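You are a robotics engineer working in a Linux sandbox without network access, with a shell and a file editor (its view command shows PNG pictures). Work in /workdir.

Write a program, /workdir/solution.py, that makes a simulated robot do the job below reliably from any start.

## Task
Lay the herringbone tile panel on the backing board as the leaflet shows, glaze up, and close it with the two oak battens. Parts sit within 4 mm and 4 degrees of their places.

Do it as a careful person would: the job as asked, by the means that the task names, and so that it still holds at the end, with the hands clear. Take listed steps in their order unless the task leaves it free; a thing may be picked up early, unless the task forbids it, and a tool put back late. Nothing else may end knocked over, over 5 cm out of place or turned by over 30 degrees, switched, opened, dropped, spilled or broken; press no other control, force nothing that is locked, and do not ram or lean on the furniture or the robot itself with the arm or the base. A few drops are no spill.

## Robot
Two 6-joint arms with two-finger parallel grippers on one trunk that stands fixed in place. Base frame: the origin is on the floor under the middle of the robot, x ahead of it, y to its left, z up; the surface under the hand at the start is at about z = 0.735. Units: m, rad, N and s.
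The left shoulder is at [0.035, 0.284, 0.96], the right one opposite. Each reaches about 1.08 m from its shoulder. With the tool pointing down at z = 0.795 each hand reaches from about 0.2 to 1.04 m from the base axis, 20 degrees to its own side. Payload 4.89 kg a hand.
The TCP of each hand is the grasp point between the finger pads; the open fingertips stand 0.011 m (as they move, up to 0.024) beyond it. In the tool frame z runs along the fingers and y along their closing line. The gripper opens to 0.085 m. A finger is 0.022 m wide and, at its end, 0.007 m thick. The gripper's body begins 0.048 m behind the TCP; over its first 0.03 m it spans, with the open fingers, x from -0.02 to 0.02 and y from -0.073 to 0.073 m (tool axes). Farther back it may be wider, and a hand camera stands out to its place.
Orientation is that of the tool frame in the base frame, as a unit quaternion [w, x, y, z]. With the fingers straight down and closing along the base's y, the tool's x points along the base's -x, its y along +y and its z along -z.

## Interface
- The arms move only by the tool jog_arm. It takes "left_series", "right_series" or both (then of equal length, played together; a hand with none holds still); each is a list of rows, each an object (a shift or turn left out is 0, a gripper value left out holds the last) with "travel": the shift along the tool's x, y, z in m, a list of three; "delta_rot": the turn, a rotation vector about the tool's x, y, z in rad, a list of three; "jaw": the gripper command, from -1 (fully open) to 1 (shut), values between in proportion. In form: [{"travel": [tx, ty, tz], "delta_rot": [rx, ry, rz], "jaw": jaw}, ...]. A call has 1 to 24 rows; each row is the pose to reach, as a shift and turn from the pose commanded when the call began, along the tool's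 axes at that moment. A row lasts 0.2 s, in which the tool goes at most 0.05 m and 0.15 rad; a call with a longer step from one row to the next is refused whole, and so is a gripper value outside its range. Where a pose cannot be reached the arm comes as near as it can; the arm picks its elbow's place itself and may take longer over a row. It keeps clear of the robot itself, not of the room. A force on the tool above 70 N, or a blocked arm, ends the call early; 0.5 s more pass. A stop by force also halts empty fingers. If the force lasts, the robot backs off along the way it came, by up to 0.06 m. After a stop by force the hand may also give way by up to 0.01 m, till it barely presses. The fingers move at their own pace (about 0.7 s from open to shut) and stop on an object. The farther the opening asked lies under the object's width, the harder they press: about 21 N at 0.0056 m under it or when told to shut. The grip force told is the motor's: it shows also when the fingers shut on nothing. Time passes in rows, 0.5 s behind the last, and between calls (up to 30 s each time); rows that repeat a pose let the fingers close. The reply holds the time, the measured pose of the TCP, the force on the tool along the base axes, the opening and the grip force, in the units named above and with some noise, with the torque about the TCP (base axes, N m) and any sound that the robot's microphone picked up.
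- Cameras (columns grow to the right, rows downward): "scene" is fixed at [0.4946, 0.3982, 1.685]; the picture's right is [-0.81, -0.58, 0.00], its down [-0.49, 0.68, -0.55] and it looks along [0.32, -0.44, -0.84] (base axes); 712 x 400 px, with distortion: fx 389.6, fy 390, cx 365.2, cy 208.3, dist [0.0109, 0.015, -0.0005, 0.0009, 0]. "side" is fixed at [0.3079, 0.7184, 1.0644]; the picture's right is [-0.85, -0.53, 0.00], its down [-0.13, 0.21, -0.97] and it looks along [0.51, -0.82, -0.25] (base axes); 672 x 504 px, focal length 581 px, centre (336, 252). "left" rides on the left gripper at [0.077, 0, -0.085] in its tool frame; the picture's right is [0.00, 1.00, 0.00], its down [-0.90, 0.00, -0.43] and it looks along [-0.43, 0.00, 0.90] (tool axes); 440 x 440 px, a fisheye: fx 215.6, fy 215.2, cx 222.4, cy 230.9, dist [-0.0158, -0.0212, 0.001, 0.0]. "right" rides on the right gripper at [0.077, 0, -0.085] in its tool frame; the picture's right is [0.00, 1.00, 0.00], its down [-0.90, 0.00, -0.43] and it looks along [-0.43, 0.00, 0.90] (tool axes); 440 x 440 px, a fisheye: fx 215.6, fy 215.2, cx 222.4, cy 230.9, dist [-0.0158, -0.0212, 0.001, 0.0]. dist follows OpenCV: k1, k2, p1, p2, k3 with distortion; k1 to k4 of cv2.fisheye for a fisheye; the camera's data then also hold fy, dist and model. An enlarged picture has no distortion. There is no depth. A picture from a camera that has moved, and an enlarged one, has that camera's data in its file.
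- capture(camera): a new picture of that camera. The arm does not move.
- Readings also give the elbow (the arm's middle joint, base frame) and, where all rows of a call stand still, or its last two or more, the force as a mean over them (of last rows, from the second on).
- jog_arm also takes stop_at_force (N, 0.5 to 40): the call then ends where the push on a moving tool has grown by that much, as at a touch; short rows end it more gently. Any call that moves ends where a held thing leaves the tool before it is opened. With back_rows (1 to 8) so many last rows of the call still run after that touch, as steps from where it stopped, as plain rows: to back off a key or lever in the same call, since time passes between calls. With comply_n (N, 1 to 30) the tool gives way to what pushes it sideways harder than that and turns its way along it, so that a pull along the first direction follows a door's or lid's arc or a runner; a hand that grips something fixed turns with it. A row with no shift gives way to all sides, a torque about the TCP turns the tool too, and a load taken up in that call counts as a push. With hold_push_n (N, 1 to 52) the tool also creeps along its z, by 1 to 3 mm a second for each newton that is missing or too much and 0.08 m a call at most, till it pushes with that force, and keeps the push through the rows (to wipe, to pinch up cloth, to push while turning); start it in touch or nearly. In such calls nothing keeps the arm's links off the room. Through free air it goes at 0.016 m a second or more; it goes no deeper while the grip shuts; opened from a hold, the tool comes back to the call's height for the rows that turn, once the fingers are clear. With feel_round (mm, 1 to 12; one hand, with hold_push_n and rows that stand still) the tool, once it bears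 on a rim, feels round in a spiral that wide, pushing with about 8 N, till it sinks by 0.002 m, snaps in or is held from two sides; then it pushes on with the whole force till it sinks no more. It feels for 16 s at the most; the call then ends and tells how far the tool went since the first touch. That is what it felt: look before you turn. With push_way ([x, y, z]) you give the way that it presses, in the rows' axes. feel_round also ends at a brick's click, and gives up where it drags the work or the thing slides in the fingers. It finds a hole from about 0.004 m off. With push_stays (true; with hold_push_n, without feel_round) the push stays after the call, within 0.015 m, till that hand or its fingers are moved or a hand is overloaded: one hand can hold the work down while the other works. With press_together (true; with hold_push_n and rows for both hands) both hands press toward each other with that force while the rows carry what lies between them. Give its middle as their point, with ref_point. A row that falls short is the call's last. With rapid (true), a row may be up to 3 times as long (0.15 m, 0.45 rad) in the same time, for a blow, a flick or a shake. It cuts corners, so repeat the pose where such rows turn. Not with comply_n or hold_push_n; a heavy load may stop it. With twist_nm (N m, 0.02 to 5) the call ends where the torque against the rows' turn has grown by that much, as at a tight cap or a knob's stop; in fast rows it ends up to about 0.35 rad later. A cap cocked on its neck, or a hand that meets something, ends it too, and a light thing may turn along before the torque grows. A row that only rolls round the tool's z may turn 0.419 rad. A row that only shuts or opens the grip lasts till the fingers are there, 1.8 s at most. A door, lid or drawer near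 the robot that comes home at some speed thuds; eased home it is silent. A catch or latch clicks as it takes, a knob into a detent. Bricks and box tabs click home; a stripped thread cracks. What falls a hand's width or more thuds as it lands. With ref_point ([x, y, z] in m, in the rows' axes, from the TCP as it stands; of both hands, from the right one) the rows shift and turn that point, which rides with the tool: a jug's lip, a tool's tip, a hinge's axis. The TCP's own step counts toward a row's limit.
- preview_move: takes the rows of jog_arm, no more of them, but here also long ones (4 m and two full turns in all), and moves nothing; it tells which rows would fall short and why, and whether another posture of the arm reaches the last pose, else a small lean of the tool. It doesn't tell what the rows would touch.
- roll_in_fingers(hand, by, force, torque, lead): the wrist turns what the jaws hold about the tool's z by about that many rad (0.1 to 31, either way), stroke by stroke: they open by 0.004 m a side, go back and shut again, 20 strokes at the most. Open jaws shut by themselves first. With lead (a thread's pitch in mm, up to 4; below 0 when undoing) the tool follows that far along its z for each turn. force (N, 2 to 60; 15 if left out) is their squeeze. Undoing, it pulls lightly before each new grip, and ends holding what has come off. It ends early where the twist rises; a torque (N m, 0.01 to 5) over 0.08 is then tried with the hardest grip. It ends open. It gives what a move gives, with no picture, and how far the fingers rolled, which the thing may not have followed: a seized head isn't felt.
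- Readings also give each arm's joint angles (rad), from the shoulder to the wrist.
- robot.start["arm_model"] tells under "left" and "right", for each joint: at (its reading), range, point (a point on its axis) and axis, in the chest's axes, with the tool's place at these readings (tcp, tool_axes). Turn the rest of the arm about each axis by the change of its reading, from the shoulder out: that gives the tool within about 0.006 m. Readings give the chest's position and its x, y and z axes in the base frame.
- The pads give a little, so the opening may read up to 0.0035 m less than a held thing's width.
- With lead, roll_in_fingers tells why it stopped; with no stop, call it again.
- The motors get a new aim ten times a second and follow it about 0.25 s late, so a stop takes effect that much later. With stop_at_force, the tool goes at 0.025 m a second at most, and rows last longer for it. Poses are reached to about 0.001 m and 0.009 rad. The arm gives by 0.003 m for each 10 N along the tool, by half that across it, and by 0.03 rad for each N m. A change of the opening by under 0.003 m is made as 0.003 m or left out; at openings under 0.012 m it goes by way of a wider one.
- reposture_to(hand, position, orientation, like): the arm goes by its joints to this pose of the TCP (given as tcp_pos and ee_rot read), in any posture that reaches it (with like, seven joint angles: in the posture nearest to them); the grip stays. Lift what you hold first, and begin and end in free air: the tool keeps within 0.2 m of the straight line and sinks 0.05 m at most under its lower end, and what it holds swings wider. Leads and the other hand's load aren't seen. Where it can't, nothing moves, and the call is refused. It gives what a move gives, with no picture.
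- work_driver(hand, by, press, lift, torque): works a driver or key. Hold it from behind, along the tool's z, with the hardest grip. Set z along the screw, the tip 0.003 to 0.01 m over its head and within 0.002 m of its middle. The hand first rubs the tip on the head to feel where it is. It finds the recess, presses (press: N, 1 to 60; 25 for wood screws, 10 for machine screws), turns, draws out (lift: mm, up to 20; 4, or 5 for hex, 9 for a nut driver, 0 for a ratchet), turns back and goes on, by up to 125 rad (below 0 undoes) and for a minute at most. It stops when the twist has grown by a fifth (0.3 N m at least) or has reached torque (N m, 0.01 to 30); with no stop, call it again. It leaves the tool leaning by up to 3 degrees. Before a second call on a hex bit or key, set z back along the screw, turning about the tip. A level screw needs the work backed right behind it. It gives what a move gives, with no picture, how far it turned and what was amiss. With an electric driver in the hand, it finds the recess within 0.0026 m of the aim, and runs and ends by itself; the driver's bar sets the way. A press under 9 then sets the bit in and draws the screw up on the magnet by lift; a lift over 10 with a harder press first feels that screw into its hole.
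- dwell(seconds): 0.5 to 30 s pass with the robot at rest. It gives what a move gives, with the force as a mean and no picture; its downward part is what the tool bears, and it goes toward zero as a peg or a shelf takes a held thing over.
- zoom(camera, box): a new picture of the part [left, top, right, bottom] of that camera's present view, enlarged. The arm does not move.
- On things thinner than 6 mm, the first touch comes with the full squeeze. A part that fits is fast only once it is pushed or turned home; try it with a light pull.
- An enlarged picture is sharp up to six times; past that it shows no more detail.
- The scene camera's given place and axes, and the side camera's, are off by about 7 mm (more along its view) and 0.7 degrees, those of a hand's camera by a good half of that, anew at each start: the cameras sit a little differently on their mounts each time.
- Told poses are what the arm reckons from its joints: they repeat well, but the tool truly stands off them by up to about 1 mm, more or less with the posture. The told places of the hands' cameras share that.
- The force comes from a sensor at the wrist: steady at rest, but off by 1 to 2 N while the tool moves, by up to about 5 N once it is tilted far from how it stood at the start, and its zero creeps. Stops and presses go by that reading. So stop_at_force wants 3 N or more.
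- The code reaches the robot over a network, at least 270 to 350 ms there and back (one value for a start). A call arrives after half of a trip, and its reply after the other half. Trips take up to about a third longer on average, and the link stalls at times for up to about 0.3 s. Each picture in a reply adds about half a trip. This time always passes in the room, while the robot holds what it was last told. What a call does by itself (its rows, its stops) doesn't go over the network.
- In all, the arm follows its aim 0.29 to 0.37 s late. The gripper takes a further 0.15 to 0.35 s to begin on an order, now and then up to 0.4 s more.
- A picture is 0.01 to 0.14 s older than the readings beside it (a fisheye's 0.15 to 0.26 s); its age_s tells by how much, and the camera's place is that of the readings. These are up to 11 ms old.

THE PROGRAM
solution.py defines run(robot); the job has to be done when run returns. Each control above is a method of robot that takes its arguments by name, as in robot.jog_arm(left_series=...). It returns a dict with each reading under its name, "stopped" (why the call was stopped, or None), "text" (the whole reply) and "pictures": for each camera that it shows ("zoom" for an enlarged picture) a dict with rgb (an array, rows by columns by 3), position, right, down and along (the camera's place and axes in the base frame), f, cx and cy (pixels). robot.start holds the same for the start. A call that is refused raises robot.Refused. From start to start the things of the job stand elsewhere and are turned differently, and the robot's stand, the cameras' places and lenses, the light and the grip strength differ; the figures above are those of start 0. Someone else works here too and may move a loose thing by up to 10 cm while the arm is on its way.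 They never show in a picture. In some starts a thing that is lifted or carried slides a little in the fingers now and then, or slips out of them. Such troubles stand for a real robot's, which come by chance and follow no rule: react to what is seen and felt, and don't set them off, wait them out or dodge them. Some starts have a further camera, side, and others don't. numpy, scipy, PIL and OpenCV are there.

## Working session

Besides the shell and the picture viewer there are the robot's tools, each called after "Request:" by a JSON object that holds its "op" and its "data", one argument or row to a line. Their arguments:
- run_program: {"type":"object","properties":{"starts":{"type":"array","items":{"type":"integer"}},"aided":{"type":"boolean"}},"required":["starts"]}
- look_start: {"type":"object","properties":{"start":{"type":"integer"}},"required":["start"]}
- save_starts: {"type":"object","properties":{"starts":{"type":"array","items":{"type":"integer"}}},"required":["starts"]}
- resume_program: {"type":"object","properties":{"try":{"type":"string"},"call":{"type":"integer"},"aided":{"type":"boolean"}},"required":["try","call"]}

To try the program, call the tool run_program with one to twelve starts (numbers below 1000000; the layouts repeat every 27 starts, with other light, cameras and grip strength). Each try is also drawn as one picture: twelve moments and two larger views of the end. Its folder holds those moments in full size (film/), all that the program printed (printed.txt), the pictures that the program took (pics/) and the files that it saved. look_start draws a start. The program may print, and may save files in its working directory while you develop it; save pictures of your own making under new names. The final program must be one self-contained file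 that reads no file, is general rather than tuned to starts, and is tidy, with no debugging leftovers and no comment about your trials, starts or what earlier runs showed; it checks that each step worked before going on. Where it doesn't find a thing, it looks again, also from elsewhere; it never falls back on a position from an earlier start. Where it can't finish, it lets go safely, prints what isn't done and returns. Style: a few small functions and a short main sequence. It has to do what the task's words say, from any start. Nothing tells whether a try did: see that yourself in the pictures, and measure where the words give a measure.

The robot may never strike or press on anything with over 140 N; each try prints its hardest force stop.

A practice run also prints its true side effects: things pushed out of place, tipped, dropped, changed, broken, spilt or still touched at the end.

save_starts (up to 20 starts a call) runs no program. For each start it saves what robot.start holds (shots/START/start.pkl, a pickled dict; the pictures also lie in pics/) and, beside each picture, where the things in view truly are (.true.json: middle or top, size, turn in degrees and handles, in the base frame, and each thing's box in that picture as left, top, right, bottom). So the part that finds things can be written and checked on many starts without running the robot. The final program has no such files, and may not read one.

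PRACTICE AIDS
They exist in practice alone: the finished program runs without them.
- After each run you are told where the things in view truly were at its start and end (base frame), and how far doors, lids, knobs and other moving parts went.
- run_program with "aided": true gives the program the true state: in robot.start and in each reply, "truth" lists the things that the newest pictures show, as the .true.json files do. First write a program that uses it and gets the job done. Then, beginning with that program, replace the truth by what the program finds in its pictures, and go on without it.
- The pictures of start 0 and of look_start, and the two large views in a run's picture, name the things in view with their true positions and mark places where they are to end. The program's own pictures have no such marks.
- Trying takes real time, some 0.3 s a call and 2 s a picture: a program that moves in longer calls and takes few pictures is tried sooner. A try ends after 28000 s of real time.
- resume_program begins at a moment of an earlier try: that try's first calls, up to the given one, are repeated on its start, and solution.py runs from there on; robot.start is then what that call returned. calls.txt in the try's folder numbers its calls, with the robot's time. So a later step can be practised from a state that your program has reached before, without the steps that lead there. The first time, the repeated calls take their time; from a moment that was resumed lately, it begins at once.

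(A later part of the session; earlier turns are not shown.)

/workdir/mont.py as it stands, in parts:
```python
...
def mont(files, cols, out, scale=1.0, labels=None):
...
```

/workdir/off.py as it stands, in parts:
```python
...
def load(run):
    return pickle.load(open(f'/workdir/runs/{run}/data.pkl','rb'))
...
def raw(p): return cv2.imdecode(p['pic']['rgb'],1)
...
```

View /workdir/runs/015_start102/film.png

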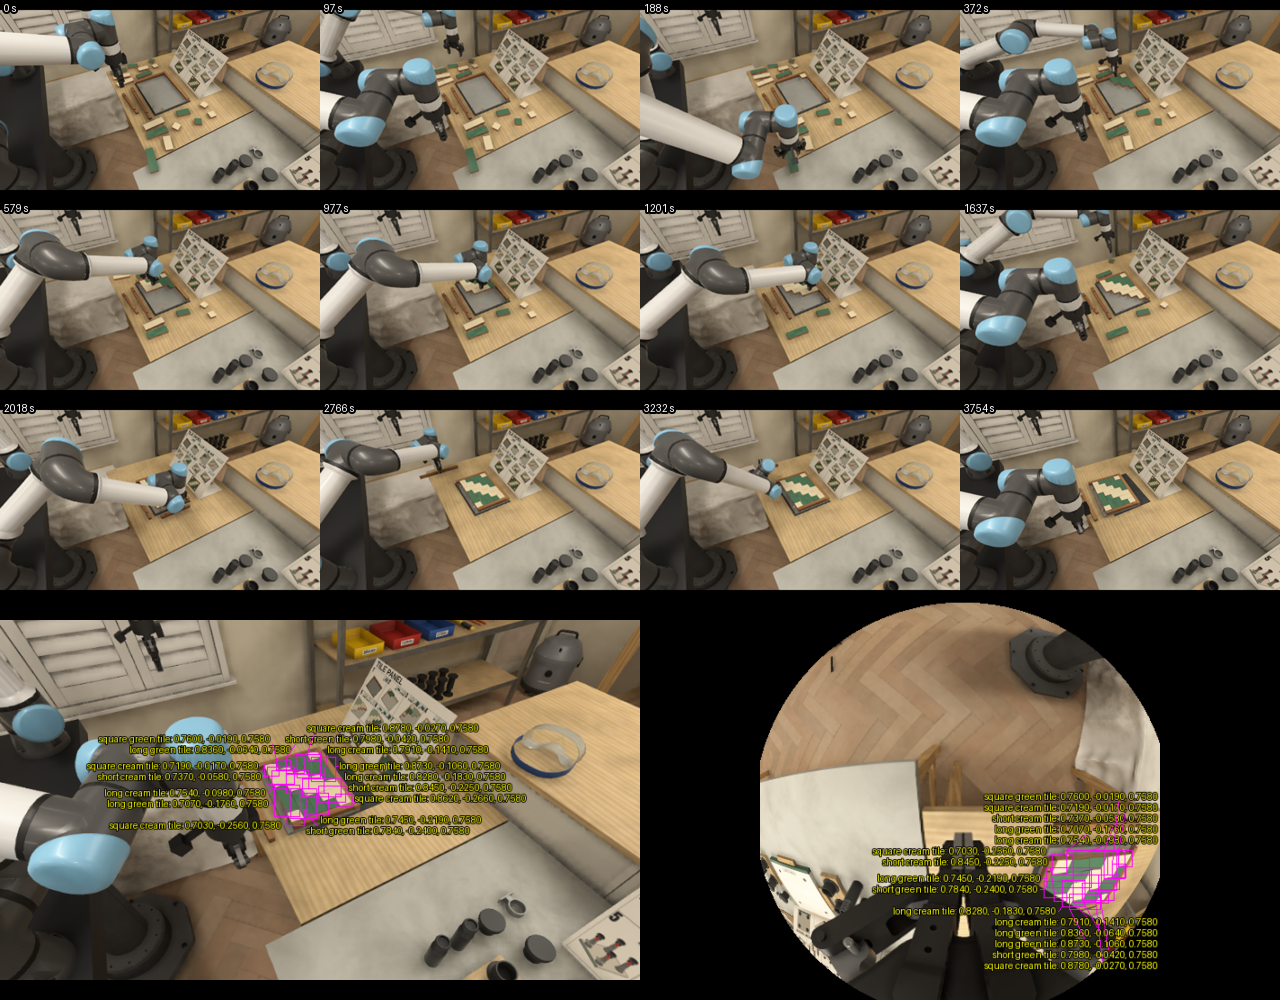

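```bash
cd /workdir && grep -v "  mv\|  pic" runs/015_start102/log.txt | cut -c1-150 | sed -n '91,200p' | grep -v "held\|found"; awk '$1>=2506 && $1<=2529' runs/015_start102/log.txt | grep " mv" | cut -c1-175
```

```text
3000.9 c234 PEG right ('oak', 30) [679.1 195.7   0. ]
3003.7 c236 board [ 850.8 -145.1    4.6]
3016.4 c242 hole [] edges [ 0.  -1.4 -1. ] -5.522977722884348
3016.4 c242 ROLL [679.1 195.7   0. ]
3036.5 c251 FALLEN ('oak', 30) [680.9 204.1  -0.6] 0.7350 [0. 0.]
3036.5 c251 PEG right ('oak', 30) [680.9 204.1  -0.6]
3043.1 c253 board [ 851.3 -145.1    3.1]
3055.9 c259 hole [] edges [-0.1 -1.5 -0.3] -6.179946485343479
3055.9 c259 ROLL [679.1 205.7   0. ]
3075.9 c268 FALLEN ('oak', 30) [680.9 213.9   7.5] 0.7350 [0. 0.]
3075.9 c268 PEG right ('oak', 30) [680.9 213.9   7.5]
3082.5 c270 board [ 851.2 -145.     0.5]
3095.2 c276 hole [] edges [-0.  -1.1 -2.6] -5.788033465144116
3095.2 c276 ROLL [679.1 205.7   0. ]
3115.1 c285 FALLEN ('oak', 30) [680.6 214.9  -1.7] 0.7350 [0. 0.]
3115.1 c285 PEG right ('oak', 30) [680.6 214.9  -1.7]
3121.5 c287 board [ 850.6 -144.5    2.6]
3134.2 c293 hole [] edges [-0.1 -1.4 -1.6] -5.480155097493333
3134.2 c293 ROLL [679.1 205.7   0. ]
3154.2 c302 FALLEN ('oak', 30) [679.9 215.1  -1.1] 0.7350 [0. 0.]
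3154.2 c302 PEG right ('oak', 30) [679.9 215.1  -1.1]
3160.6 c304 board [ 851.  -144.9    4.6]
3174.8 c311 hole [] edges [-0.  -1.5 -1. ] -6.027027080189651
3174.8 c311 ROLL [679.1 205.7   0. ]
3194.7 c320 FALLEN ('oak', 30) [679.8 214.2  -8.4] 0.7350 [0. 0.]
3194.7 c320 PEG right ('oak', 30) [679.8 214.2  -8.4]
3201.2 c322 board [ 850.8 -144.9    4.1]
3213.9 c328 hole [] edges [ 0.  -1.2  0.8] -5.226563362572101
3213.9 c328 ROLL [679.1 205.7   0. ]
3234.3 c337 FALLEN ('oak', 30) [680.1 214.3  -0.2] 0.7350 [0. 0.]
3234.3 c337 PEG right ('oak', 30) [680.1 214.3  -0.2]
3240.5 c339 board [ 851.4 -145.1    3.4]
3253.2 c345 hole [] edges [-0.  -1.6 -0.7] -5.6758820775505425
3253.2 c345 ROLL [679.1 205.7   0. ]
3273.3 c354 FALLEN ('oak', 30) [678.8 214.4  -8. ] 0.7350 [0. 0.]
3273.3 c354 PEG right ('oak', 30) [678.8 214.4  -8. ]
3280.1 c356 board [ 851.  -145.1    2.2]
3292.9 c362 hole [] edges [-0.1 -1.3 -1.8] -6.508963678796942
3292.9 c362 ROLL [679.1 205.7   0. ]
3313.5 c371 FALLEN ('oak', 30) [681.5 214.9   1.7] 0.7350 [0. 0.]
3313.5 c371 PEG right ('oak', 30) [681.5 214.9   1.7]
3320.1 c373 board [ 851.1 -145.     4.5]
3332.5 c379 hole [] edges [ 0.1 -1.6  6.1] -5.699156982680087
3332.5 c379 ROLL [679.1 205.7   0. ]
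3352.6 c388 FALLEN ('oak', 30) [680.  215.    6.8] 0.7350 [0. 0.]
3352.6 c388 PEG right ('oak', 30) [680.  215.    6.8]
3359.3 c390 board [ 851.3 -145.1    2.6]
3371.8 c396 hole [] edges [-0.1 -1.4 -1.4] -5.414213598433637
3371.8 c396 ROLL [679.1 205.7   0. ]
3392.6 c405 FALLEN ('oak', 30) [676.9 215.1  -3. ] 0.7350 [0. 0.]
3392.6 c405 PEG right ('oak', 30) [676.9 215.1  -3. ]
3400.4 c408 board [ 850.9 -144.9    4.4]
3413.1 c414 hole [] edges [-0.1 -1.4 -3. ] -5.538952791012797
3413.1 c414 ROLL [679.1 205.7   0. ]
3415.0 c415 MISHAP the part slipped out of the fingers
3418.6 c418 PEG right ('oak', 30) [  678.5   230.  -3123.9]
3422.4 c420 board [ 851.4 -144.8    4.3]
3435.1 c426 hole [[-0.7 -1.4]] edges [-0.1 -1.6 -2.4] -1.7954128953940884
3461.4 c438 PRESSED [ 4.7 14.1]
3479.7 c447 PRESSED [ 4.7 14.1]
3496.6 c455 PRESSED [ 4.6 14.2]
3496.6 c455 MISHAP the batten does not sit on its pegs
3501.2 c458 find_board [ 851.4 -144.8    4.3] [ 847.9 -150.     9.1] [0.3 0.8 0.5 0.9]
3501.2 c458 find_board [ 855.4 -144.8    0. ] [ 844.7 -139.     9.8] [0.  0.9 0.7 0.8]
3505.3 c460 FALLEN ('oak', 30) [ 737.3 -149.8 1588.5] 0.7686 [-73.3 160.6]
3505.3 c460 CARRY right ('oak', 30) [ 737.3 -149.8 1588.5] -> [ 679.1 -154.3 1570.8] 0.735
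3513.6 c462 FALLEN ('oak', 30) [ 740.5 -157.8 1584.7] 0.7577 [-70.1 135.7]
3544.5 c480 MISHAP the part does not go down
3566.6 c491 find_board [ 844.7 -139.     9.8] [ 847.6 -140.3  -65.5] [0.  0.7 0.8 0.8]
3569.3 c493 PEG right ('oak', 30) [  628.9  -153.5 -1572.1]
3572.4 c495 board [ 852.2 -138.4  -57.5]
3586.1 c501 hole [[1.7 0.4]] edges [0.  0.4 1. ] -2.655600012095305
3685.8 c559 NUDGE right 0 [-117.6  120.     0.    22.    24. ] 0.0
3693.8 c562 NUDGE right 0 [-117.6   80.     0.    22.    14. ] 0.0
3701.4 c566 NUDGE right 0 [-117.6   40.     0.    22.    24. ] 0.0
3708.8 c570 NUDGE right 0 [-117.6  -40.     0.    22.    64. ] 0.0
3716.2 c574 NUDGE right 0 [-117.6 -129.     0.    22.    14. ] 0.0
3723.4 c578 MISHAP the batten does not go onto its pegs
3727.0 c581 find_board [ 852.2 -138.4  -57.5] [ 846.8 -140.2  -63.1] [0.1 0.8 0.8 0.7]
3729.6 c583 PEG right ('oak', 30) [  628.7  -144.6 -1564.2]
3733.0 c585 board [ 846.9 -138.2  -62.8]
3746.7 c591 hole [[1.1 0. ]] edges [ 0.1 -0.1 -1.7] -2.6073581484407082
2506.3 c27    mv r [ 666.3 -129.1  744.2] err [-0.7 -0.   0.2 -0.4  2.2  1.2] yaw -1.55 lean 0.00 gap 0 0.0179 f [0.9, 0.2, 1.0] q3 1.63 
2508.3 c29    mv r [ 667.2 -128.9  798.5] err [ 0.1  0.1 -0.5 -0.4 -0.6  4. ] yaw -1.55 lean 0.00 gap None 0.0179 f [0.7, 0.0, -0.4] q3 1.60 
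2511.8 c30    mv r [667.9 146.2 798.8] err [-1.2  0.5 -0.2  2.   0.  -0. ] yaw 0.00 lean 0.00 gap None 0.0179 f [0.9, -0.1, -0.3] q3 0.95 
2514.2 c31    mv r [668.3 145.3 798.4] err [-0.1 -0.7 -0.4  3.3 -6.1 -0. ] yaw 0.00 lean 0.92 gap None 0.0179 f [-1.7, 1.1, 0.5] q3 1.49 
2519.8 c32    mv r [668.2 146.  747.8] err [-0.1  0.5  4.8 -0.9 -0.7  3.1] yaw 0.00 lean 0.92 gap None 0.0179 f [-1.3, 1.4, 1.8] q3 1.47 touch
2521.1 c33    mv r [668.  146.  750.4] err [-0.2 -0.  -0.4  2.2 -0.   1. ] yaw 0.00 lean 0.92 gap None 0.0179 f [-1.7, 0.7, 0.2] q3 1.47 
2522.6 c34    mv r [668.  146.  750.7] err [-0.2 -0.  -0.1  2.2 -0.   1. ] yaw 0.00 lean 0.92 gap 0.0229 0.0228 f [-1.9, 0.6, 0.8] q3 1.47 
2526.2 c35    mv r [668.3  97.9 787.6] err [-0.1 -0.5  0.2  2.2 -0.   1. ] yaw 0.00 lean 0.92 gap None 0.0228 f [-1.3, 1.4, 0.8] q3 1.58 
2528.7 c36    mv r [669.2 144.8 882.7] err [ 0.1 -0.8 -0.3  3.8  6.  -2. ] yaw 0.00 lean 0.00 gap 0.085 0.0851 f [0.6, 0.1, 0.4] q3 0.86 
```

```bash
cd /workdir && awk '$1>=3435 && $1<=3462' runs/015_start102/log.txt | cut -c1-165; awk '$1>=3513 && $1<=3560' runs/015_start102/log.txt | cut -c1-165; python -c "
from off import *
np.set_printoptions(precision=2)
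D=load('014_start103'); P=[p for p in D['pics'] if p['side']=='right']
X=np.array([(p['pic']['position']-p['tcp'])@p['tool'] for p in P])*1000; print(X.mean(0),X.std(0),abs(X-X.mean(0)).max(0))
D=load('015_start102'); P=D['pics']; c={p['call']:p for p in P}
ks=[k for k in sorted(c) if k in (28,426,458,460,462,491) ]
mont([raw(c[k]) for k in ks],3,'v/a.png',labels=ks)
"
```

```text
3435.1 c425    mv r [679.  230.5 743.6] err [-0.   0.3 -0.4  1.1  0.8  0.8] yaw 0.02 lean 0.00 gap 0 0.0189 f [0.8, 0.6, 1.4] q3 0.52 
3435.1 c426    pic 102
3435.1 c426 hole [[-0.7 -1.4]] edges [-0.1 -1.6 -2.4] -1.7954128953940884
3435.1 c426 held [-0.7 -1.4  0. ] rise 0.0 pitch 0.000 [0.6 1.  0.5]
3437.0 c427    mv r [679.1 230.3 798.9] err [ 0.1  0.1 -0.1  1.1  0.8  0.8] yaw 0.02 lean 0.00 gap None 0.0189 f [0.8, 0.8, -0.2] q3 0.47 
3440.4 c428    mv r [ 739.  -155.3  798.4] err [-0.4 -0.2 -0.6  4.2  0.  -2.8] yaw 1.58 lean 0.00 gap None 0.0189 f [0.5, 0.8, -0.4] q3 1.40 
3444.1 c429    mv r [ 740.4 -154.8  770.3] err [ 1.2  0.4  2.3  1.7 12.8 -5.3] yaw 1.58 lean 0.00 gap None 0.0189 f [1.8, 2.0, 4.3] q3 1.42 
3446.3 c430    mv r [ 740.4 -154.9  770.2] err [ 1.2  0.3  2.2  1.7 15.6 -5.3] yaw 1.58 lean 0.00 gap 0.0239 0.0237 f [0.4, 0.9, 1.3] q3 1.42 
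3447.6 c431    mv r [ 738.8 -154.8  786.6] err [-0.3  0.4 -0.4 -6.8 -0.   4.5] yaw 1.58 lean 0.00 gap None 0.0237 f [0.5, 1.5, 0.8] q3 1.41 
3449.0 c432    mv r [ 741.6 -233.9  791.8] err [-0.2  0.3 -0.2 -6.8  1.4  1.4] yaw 1.58 lean 0.00 gap 0 0.0 f [0.8, 1.1, 0.7] q3 1.49 
3452.3 c433    mv r [ 741.3 -234.   771.7] err [-0.3 -0.  10.7 -2.7 -0.8  2. ] yaw 1.57 lean 0.00 gap None 0.0 f [0.3, 0.6, 1.9] q3 1.50 touch
3454.0 c434    mv r [ 741.3 -234.   771.7] err [ 0.   0.  10.7  0.   0.   0. ] yaw 1.57 lean 0.00 gap None 0.0 f [0.1, 0.7, 2.2] q3 1.50 touch
3455.2 c435    mv r [ 741.6 -234.2  787.1] err [ 0.3 -0.2  0.1  0.   0.   0. ] yaw 1.57 lean 0.00 gap None 0.0 f [0.5, 0.9, 0.3] q3 1.49 
3457.0 c436    mv r [740.4 -76.3 792.1] err [-0.7  0.1  0.1  0.  -4.2  1.4] yaw 1.57 lean 0.00 gap 0 0.0 f [0.4, 0.4, 0.7] q3 1.27 
3459.7 c437    mv r [740.2 -76.4 781.1] err [-0.4 -0.1 20.1  0.   2.5  2. ] yaw 1.57 lean 0.00 gap None 0.0 f [0.5, 0.6, 1.8] q3 1.28 touch
3461.4 c438    mv r [740.2 -76.4 781.1] err [ 0.   0.  20.1  0.   0.   0. ] yaw 1.57 lean 0.00 gap None 0.0 f [0.6, 1.0, 2.2] q3 1.28 touch
3461.4 c438 PRESSED [ 4.7 14.1]
3513.6 c461    mv r [ 737.5 -149.5  896. ] err [ 0.1  0.3 -0.6  2.1  4.2  1.5] yaw -1.55 lean 0.00 gap 0.085 0.0851 f [0.5, 1.6, 0.6] q3 1.31 
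3513.6 c462    pic 105
3513.6 c462 FALLEN ('oak', 30) [ 740.5 -157.8 1584.7] 0.7577 [-70.1 135.7]
3513.6 c462 found ('oak', 30) [ 3.2 -8. ] 0.11
3519.4 c463    mv r [ 740.4 -157.8  791. ] err [-0.1 -0.   0.3 -1.2 -1.4 -4.2] yaw -1.56 lean 0.00 gap 0.0352 0.0357 f [0.6, 0.8, 0.6] q3 1.41 
3522.4 c464    mv r [ 740.5 -158.   766.7] err [ 0.  -0.2  0.  -0.5 -0.6 -1.7] yaw -1.56 lean 0.00 gap None 0.0357 f [1.0, 0.8, 1.0] q3 1.42 
3524.2 c465    mv r [ 740.7 -158.   767.2] err [ 0.2 -0.2  0.5 -0.5 -0.6 -1.7] yaw -1.56 lean 0.00 gap 0 0.0189 f [1.4, 1.2, 2.3] q3 1.42 
3525.3 c466    mv r [ 739.5 -157.5  788.6] err [ -0.9   0.3 -10.4   8.    5.    9.7] yaw -1.56 lean 0.00 gap None 0.0191 f [6.3, 3.4, -18.1] q3 1.40 
3526.8 c467    mv r [ 678.8 -155.1  795.2] err [-0.3 -0.8 -3.8 -2.8  0.  14.1] yaw -1.57 lean 0.00 gap None 0.0191 f [5.7, 0.7, -17.3] q3 1.59 
3528.1 c468    mv r [ 679.2 -154.9  796.9] err [ 0.1 -0.6 -2.1 -7.1 -1.4  4.2] yaw -1.57 lean 0.00 gap None 0.0191 f [7.6, 0.9, -19.0] q3 1.60 
3529.3 c469    mv r [ 679.2 -154.8  798.6] err [ 0.1 -0.4 -0.4 -7.1 -2.8  5.7] yaw -1.57 lean 0.00 gap None 0.0191 f [6.2, 0.4, -18.6] q3 1.59 
3531.4 c470    mv r [ 677.8 -154.7  792. ] err [-1.4 -0.1 49.  -1.4 -2.6 -2. ] yaw -1.58 lean 0.00 gap None 0.0191 f [-2.2, -0.5, -15.1] q3 1.61 touch
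3533.0 c471    mv r [ 677.4 -154.8  789.1] err [-0.3 -0.1 46.1 -2.8  1.4  1.4] yaw -1.58 lean 0.00 gap None 0.0191 f [-3.0, -0.6, -14.9] q3 1.61 touch
3534.2 c472    mv r [ 679.9 -154.8  803.1] err [ 2.4 -0.  -1.   0.   2.8 -5.7] yaw -1.58 lean 0.00 gap None 0.0191 f [5.0, 0.1, -18.6] q3 1.60 
3535.4 c473    mv r [ 680.4 -154.6  803.9] err [ 1.3 -0.3 -0.2 -8.5 -4.3 -4.2] yaw -1.57 lean 0.00 gap None 0.0191 f [-0.5, -2.7, -16.7] q3 1.59 
3536.9 c474    mv r [ 678.9 -154.7  800.1] err [-1.  -0.2 54.7 -0.6 -0.3  5.4] yaw -1.58 lean 0.00 gap None 0.0191 f [-1.1, -1.6, -15.2] q3 1.59 touch
3538.3 c475    mv r [ 678.5 -154.5  798.8] err [-0.5  0.2 55.8  0.   2.8  2.8] yaw -1.58 lean 0.00 gap None 0.0191 f [-2.7, -1.3, -15.0] q3 1.60 touch
3539.5 c476    mv r [ 681.4 -154.5  812.7] err [ 2.9 -0.  -1.1  0.   2.8 -5.7] yaw -1.58 lean 0.01 gap None 0.0191 f [5.7, -2.2, -18.9] q3 1.58 
3540.7 c477    mv r [ 681.1 -155.1  813.5] err [ 2.  -0.8 -0.3 -0.   0.  -8.5] yaw -1.57 lean 0.00 gap None 0.0196 f [2.3, -2.9, -17.8] q3 1.59 
3541.9 c478    mv r [ 679.5 -154.9  813.8] err [ 0.4 -0.6 -0.  -0.  -4.2 -1.4] yaw -1.57 lean 0.00 gap None 0.0196 f [1.8, -4.8, -16.8] q3 1.59 
3543.3 c479    mv r [ 677.6 -156.6  812.4] err [-1.8 -2.  57.2 -5.7 -3.1  0.9] yaw -1.57 lean 0.00 gap None 0.0191 f [-3.6, -6.2, -15.0] q3 1.60 touch
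3544.5 c480    mv r [ 677.5 -156.   818.9] err [-0.1  0.7 66.  -8.5  2.8 -2.8] yaw -1.58 lean 0.01 gap None 0.0191 f [-1.1, 2.0, -0.2] q3 1.59 touch
3544.5 c480 MISHAP the part does not go down
3545.9 c481    mv r [ 677.3 -156.6  828. ] err [-0.2 -0.6 -5.9  2.8  0.  -0. ] yaw -1.58 lean 0.00 gap None 0.0191 f [0.9, 1.1, 0.3] q3 1.59 
3547.3 c482    mv r [ 628.7 -154.4  828.1] err [-0.4 -0.  -5.8  5.7  1.4  1.4] yaw -1.57 lean 0.00 gap None 0.0191 f [1.0, 0.9, -0.3] q3 1.73 
3548.5 c483    mv r [ 629.  -154.6  831.4] err [-0.1 -0.2 -2.5  5.7  1.4  4.2] yaw -1.57 lean 0.00 gap None 0.0191 f [0.6, 1.1, -0.5] q3 1.73 
3549.7 c484    mv r [ 628.9 -154.7  833.2] err [-0.2 -0.4 -0.7 -2.8 -1.4 -4.2] yaw -1.57 lean 0.00 gap None 0.0191 f [0.7, 0.6, -0.2] q3 1.73 
3555.5 c485    mv r [ 629.2 -154.4  775.7] err [  0.3   0.2   0.9  -1.1 -10.5  -3.1] yaw -1.57 lean 0.00 gap None 0.0189 f [0.1, 1.7, 2.8] q3 1.76 
3559.1 c486    mv r [ 629.1 -154.6  747.7] err [ 0.2 -0.   4.7 -1.1 -7.6 -3.1] yaw -1.57 lean 0.00 gap None 0.0189 f [0.4, 1.0, 2.6] q3 1.77 touch
[ 75.92  -0.47 -85.16] [0.33 0.51 0.25] [1.91 2.05 0.94]
```

View /workdir/v/a.png

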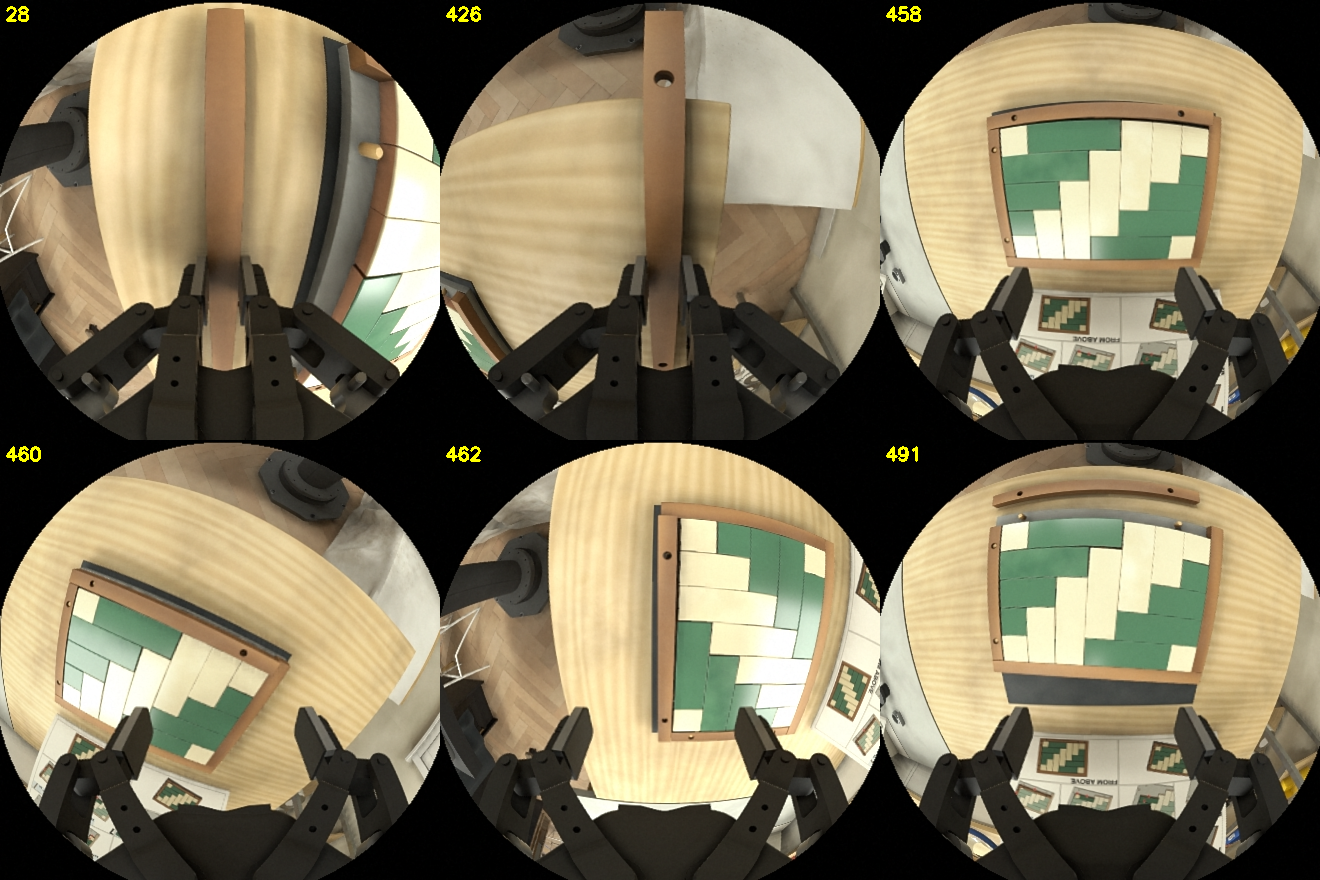

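```bash
cd /workdir; ls; wc -l src/*; cat build.sh; cat src/a_geometry.py
```

```text
build.sh
cover.py
e1.py
leaf.py
lib0.py
mont.py
off.py
pics
plan_test.py
plotlay.py
resume.py
runs
shots
slides.py
solution.py
src
src_v1
src_v2
start0
t1.py
t10.py
t11.py
t12.py
t13.py
t14.py
t15.py
t16.py
t17.py
t18.py
t2.py
t3.py
t4.py
t5.py
t6.py
t7.py
t8.py
t9.py
tr.py
v
vis0.py
vis1.py
  177 src/a_geometry.py
  260 src/b_vision.py
  135 src/c_hand.py
  140 src/d_bench.py
   37 src/dev.py
  419 src/e_job.py
   11 src/push_test.py
   14 src/survey_test.py
    6 src/tail.py
 1199 total
cd /workdir; cat src/[a-e]_*.py src/dev.py src/tail.py > solution.py; python -c "import solution"
"""Lays the herringbone tile panel on its backing board and closes it with the two oak battens.

Each tile is gripped from above, set down just beside its place, where the fingers have room,
and slid home with a fingertip. The battens go onto their pegs last.

The ground that a thing covers is a box: (x, y, yaw, length, width).
A hand's height is that of its fingertips.
"""
from collections import Counter
from dataclasses import dataclass, replace
from itertools import product

import cv2
import numpy as np
from scipy import ndimage
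from scipy.optimize import least_squares
from scipy.spatial import Delaunay
from scipy.spatial.transform import Rotation

TABLE, FLOOR, THICK = 0.735, 0.749, 0.018  # table top; board's floor; tiles, rails and battens
PANEL = FLOOR + THICK
TRAVEL = PANEL + 0.020  # a hand's height at which what it holds clears the panel
DEEP, SHALLOW = 0.002, 0.009  # fingertips above the underside of a gripped part
CELL, JOINT, RAIL, PEG = 0.040, 0.0008, 0.020, 0.0085
HOLE_SHARE = 0.703  # of a batten's length that lies between its two holes
SLAB = np.array([0, 0, 0, 0.240, 0.320])
LEAFLET = np.array([0.240, 0, 0, 0.200, 0.560])  # the ground behind the board that is kept clear of
NORMALS = np.array([[1.0, 0], [0, 1], [-1, 0], [0, -1]])

# The leaflet's steps 2 to 7: colour, first column and row from the rails' corner, columns, rows.
PATTERN = [
    ("cream", 0, 0, 1, 1), ("green", 1, 0, 3, 1), ("green", 0, 1, 3, 1),
    ("green", 0, 2, 2, 1), ("green", 0, 3, 1, 1), ("cream", 0, 4, 1, 1),
    ("cream", 1, 3, 1, 2), ("cream", 2, 2, 1, 3), ("cream", 3, 1, 1, 3),
    ("cream", 4, 0, 1, 3), ("cream", 5, 0, 1, 2), ("cream", 6, 0, 1, 1),
    ("green", 6, 1, 1, 1), ("green", 5, 2, 2, 1), ("green", 4, 3, 3, 1),
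    ("green", 3, 4, 3, 1), ("cream", 6, 4, 1, 1),
]

# Views of one side of the table: ahead of and beside the board's middle, distance, the hand's yaw.
SURVEY = [(-0.06, 0.05, 0.16, 0), (-0.17, 0.08, 0.16, 0), (-0.13, 0.33, 0.16, 0),
          (0.03, 0.33, 0.16, 0), (0.19, 0.37, 0.16, 0), (0.12, 0.22, 0.16, 0),
          (-0.03, 0.30, 0.11, 1.6), (-0.07, 0.28, 0.11, 2.6), (-0.05, 0.30, 0.11, -1.6)]

# How far a part is likely to be from where it is expected: along, across, yaw, up, pitch, roll.
LYING = np.array([0.005, 0.005, 0.05, 0, 0, 0])
RESTING = np.array([0.003, 0.003, 0.002, 0, 0, 0])
HELD = np.array([0.004, 0.0008, 0.004, 0.0025, 0.08, 0])
FALLEN = np.array([0.005, 0.005, 0.07, 0.004, 0.2, 0.2])


class Mishap(Exception):
    """A step did not go as planned; the robot looks again and tries anew."""


class Stuck(Exception):
    """The job cannot be finished."""


@dataclass(eq=False)
class Part:
    """A tile or batten, or the place for one; base is the height of its underside's middle."""
    colour: str
    box: np.ndarray
    base: float = FLOOR
    tilt: tuple = (0.0, 0.0)

    @property
    def kind(self):
        return self.colour, round(self.box[3] * 100)

    @property
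    def top(self):
        return self.base + THICK

    @property
    def flat(self):
        return self.base in (TABLE, FLOOR)

    @property
    def period(self):
        return np.pi / 2 if self.box[3] == self.box[4] else np.pi

    def frame(self):
        """The middle and the axes of its top."""
        axes = Rotation.from_euler("ZYX", [self.box[2], *self.tilt]).as_matrix()
        return np.r_[self.box[:2], self.top], axes

    def holes(self):
        return to_world(self.box, [[end * HOLE_SHARE * self.box[3] / 2, 0] for end in (-1, 1)])

    def points(self, xy):
        middle, axes = self.frame()
        return middle + xy @ axes[:, :2].T

    def moved(self, by):
        box = np.r_[to_world(self.box, by[:3]), self.box[3:]]
        return Part(self.colour, box, self.base + by[3], tuple(self.tilt + by[4:]))


# ---------------------------------------------------------------- geometry

def turn(angle):
    return np.array([[np.cos(angle), -np.sin(angle)], [np.sin(angle), np.cos(angle)]])


def wrap(angle, period):
    return (angle + period / 2) % period - period / 2


def apart(a, b):
    return np.hypot(a[..., 0] - b[..., 0], a[..., 1] - b[..., 1])


def to_world(frame, things):
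    """Points or boxes given in a box's own frame, in the frame that this box is given in."""
    out = np.array(things, float)
    out[..., :2] = frame[:2] + out[..., :2] @ turn(frame[2]).T
    out[..., 2:3] += frame[2]
    return out


def to_local(frame, things):
    out = np.array(things, float)
    out[..., :2] = (out[..., :2] - frame[:2]) @ turn(frame[2])
    out[..., 2:3] -= frame[2]
    return out


def corners(box):
    return to_world(box, np.array([[1, 1], [-1, 1], [-1, -1], [1, -1]]) * box[3:] / 2)


def boxes(xy, yaw=0.0, length=0.0, width=0.0):
    return np.stack(np.broadcast_arrays(xy[..., 0], xy[..., 1], yaw, length, width), -1)


def grid(xs, ys):
    return np.stack(np.meshgrid(xs, ys), -1)


def clearance(these, others):
    """How far each of these boxes stays from the nearest of the others; below 0 they overlap."""
    def beyond_sides(a, b):
        x, y, yaw, length, width = np.moveaxis(a, -1, 0)
        bx, by, b_yaw, b_length, b_width = np.moveaxis(b, -1, 0)
        cos, sin = abs(np.cos(b_yaw - yaw)), abs(np.sin(b_yaw - yaw))
        ahead = abs((bx - x) * np.cos(yaw) + (by - y) * np.sin(yaw))
        aside = abs((by - y) * np.cos(yaw) - (bx - x) * np.sin(yaw))
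        return np.maximum(ahead - (length + b_length * cos + b_width * sin) / 2,
                          aside - (width + b_length * sin + b_width * cos) / 2)

    a, b = np.asarray(these)[..., None, :], np.reshape(others, (-1, 5))
    return np.maximum(beyond_sides(a, b), beyond_sides(b, a)).min(-1, initial=1)


def with_fingers(box):
    """The ground that the fingers cover when they hold a box by its middle."""
    return boxes(box, box[..., 2], 0.022, box[..., 4] + 0.014)


def on_board(left, far, across, deep, joint=0.0):
    """The box, in the board's frame, that starts so far from the left and the far rail."""
    middle = CORNER - [far + deep / 2, left + across / 2]
    length, width = max(across, deep) - joint, min(across, deep) - joint
    return boxes(middle, np.pi / 2 * (across > deep), length, width)


CORNER = SLAB[3:] / 2 - RAIL
RAILS = [on_board(-RAIL, -RAIL, SLAB[4], RAIL), on_board(-RAIL, -RAIL, RAIL, SLAB[3])]
TILE_PLACES = [Part(colour, on_board(*CELL * np.array(cells), JOINT)) for colour, *cells in PATTERN]
BATTEN_PLACES = [Part("oak", on_board(0.28, 0, RAIL, 0.2, JOINT)),
                 Part("oak", on_board(0, 0.2, 0.3, RAIL, JOINT))]
PLACES = TILE_PLACES + BATTEN_PLACES
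SIZES = {place.kind: tuple(place.box[3:]) for place in PLACES}
PEGS = [boxes(hole, 0, PEG, PEG) for place in BATTEN_PLACES for hole in place.holes()]
```

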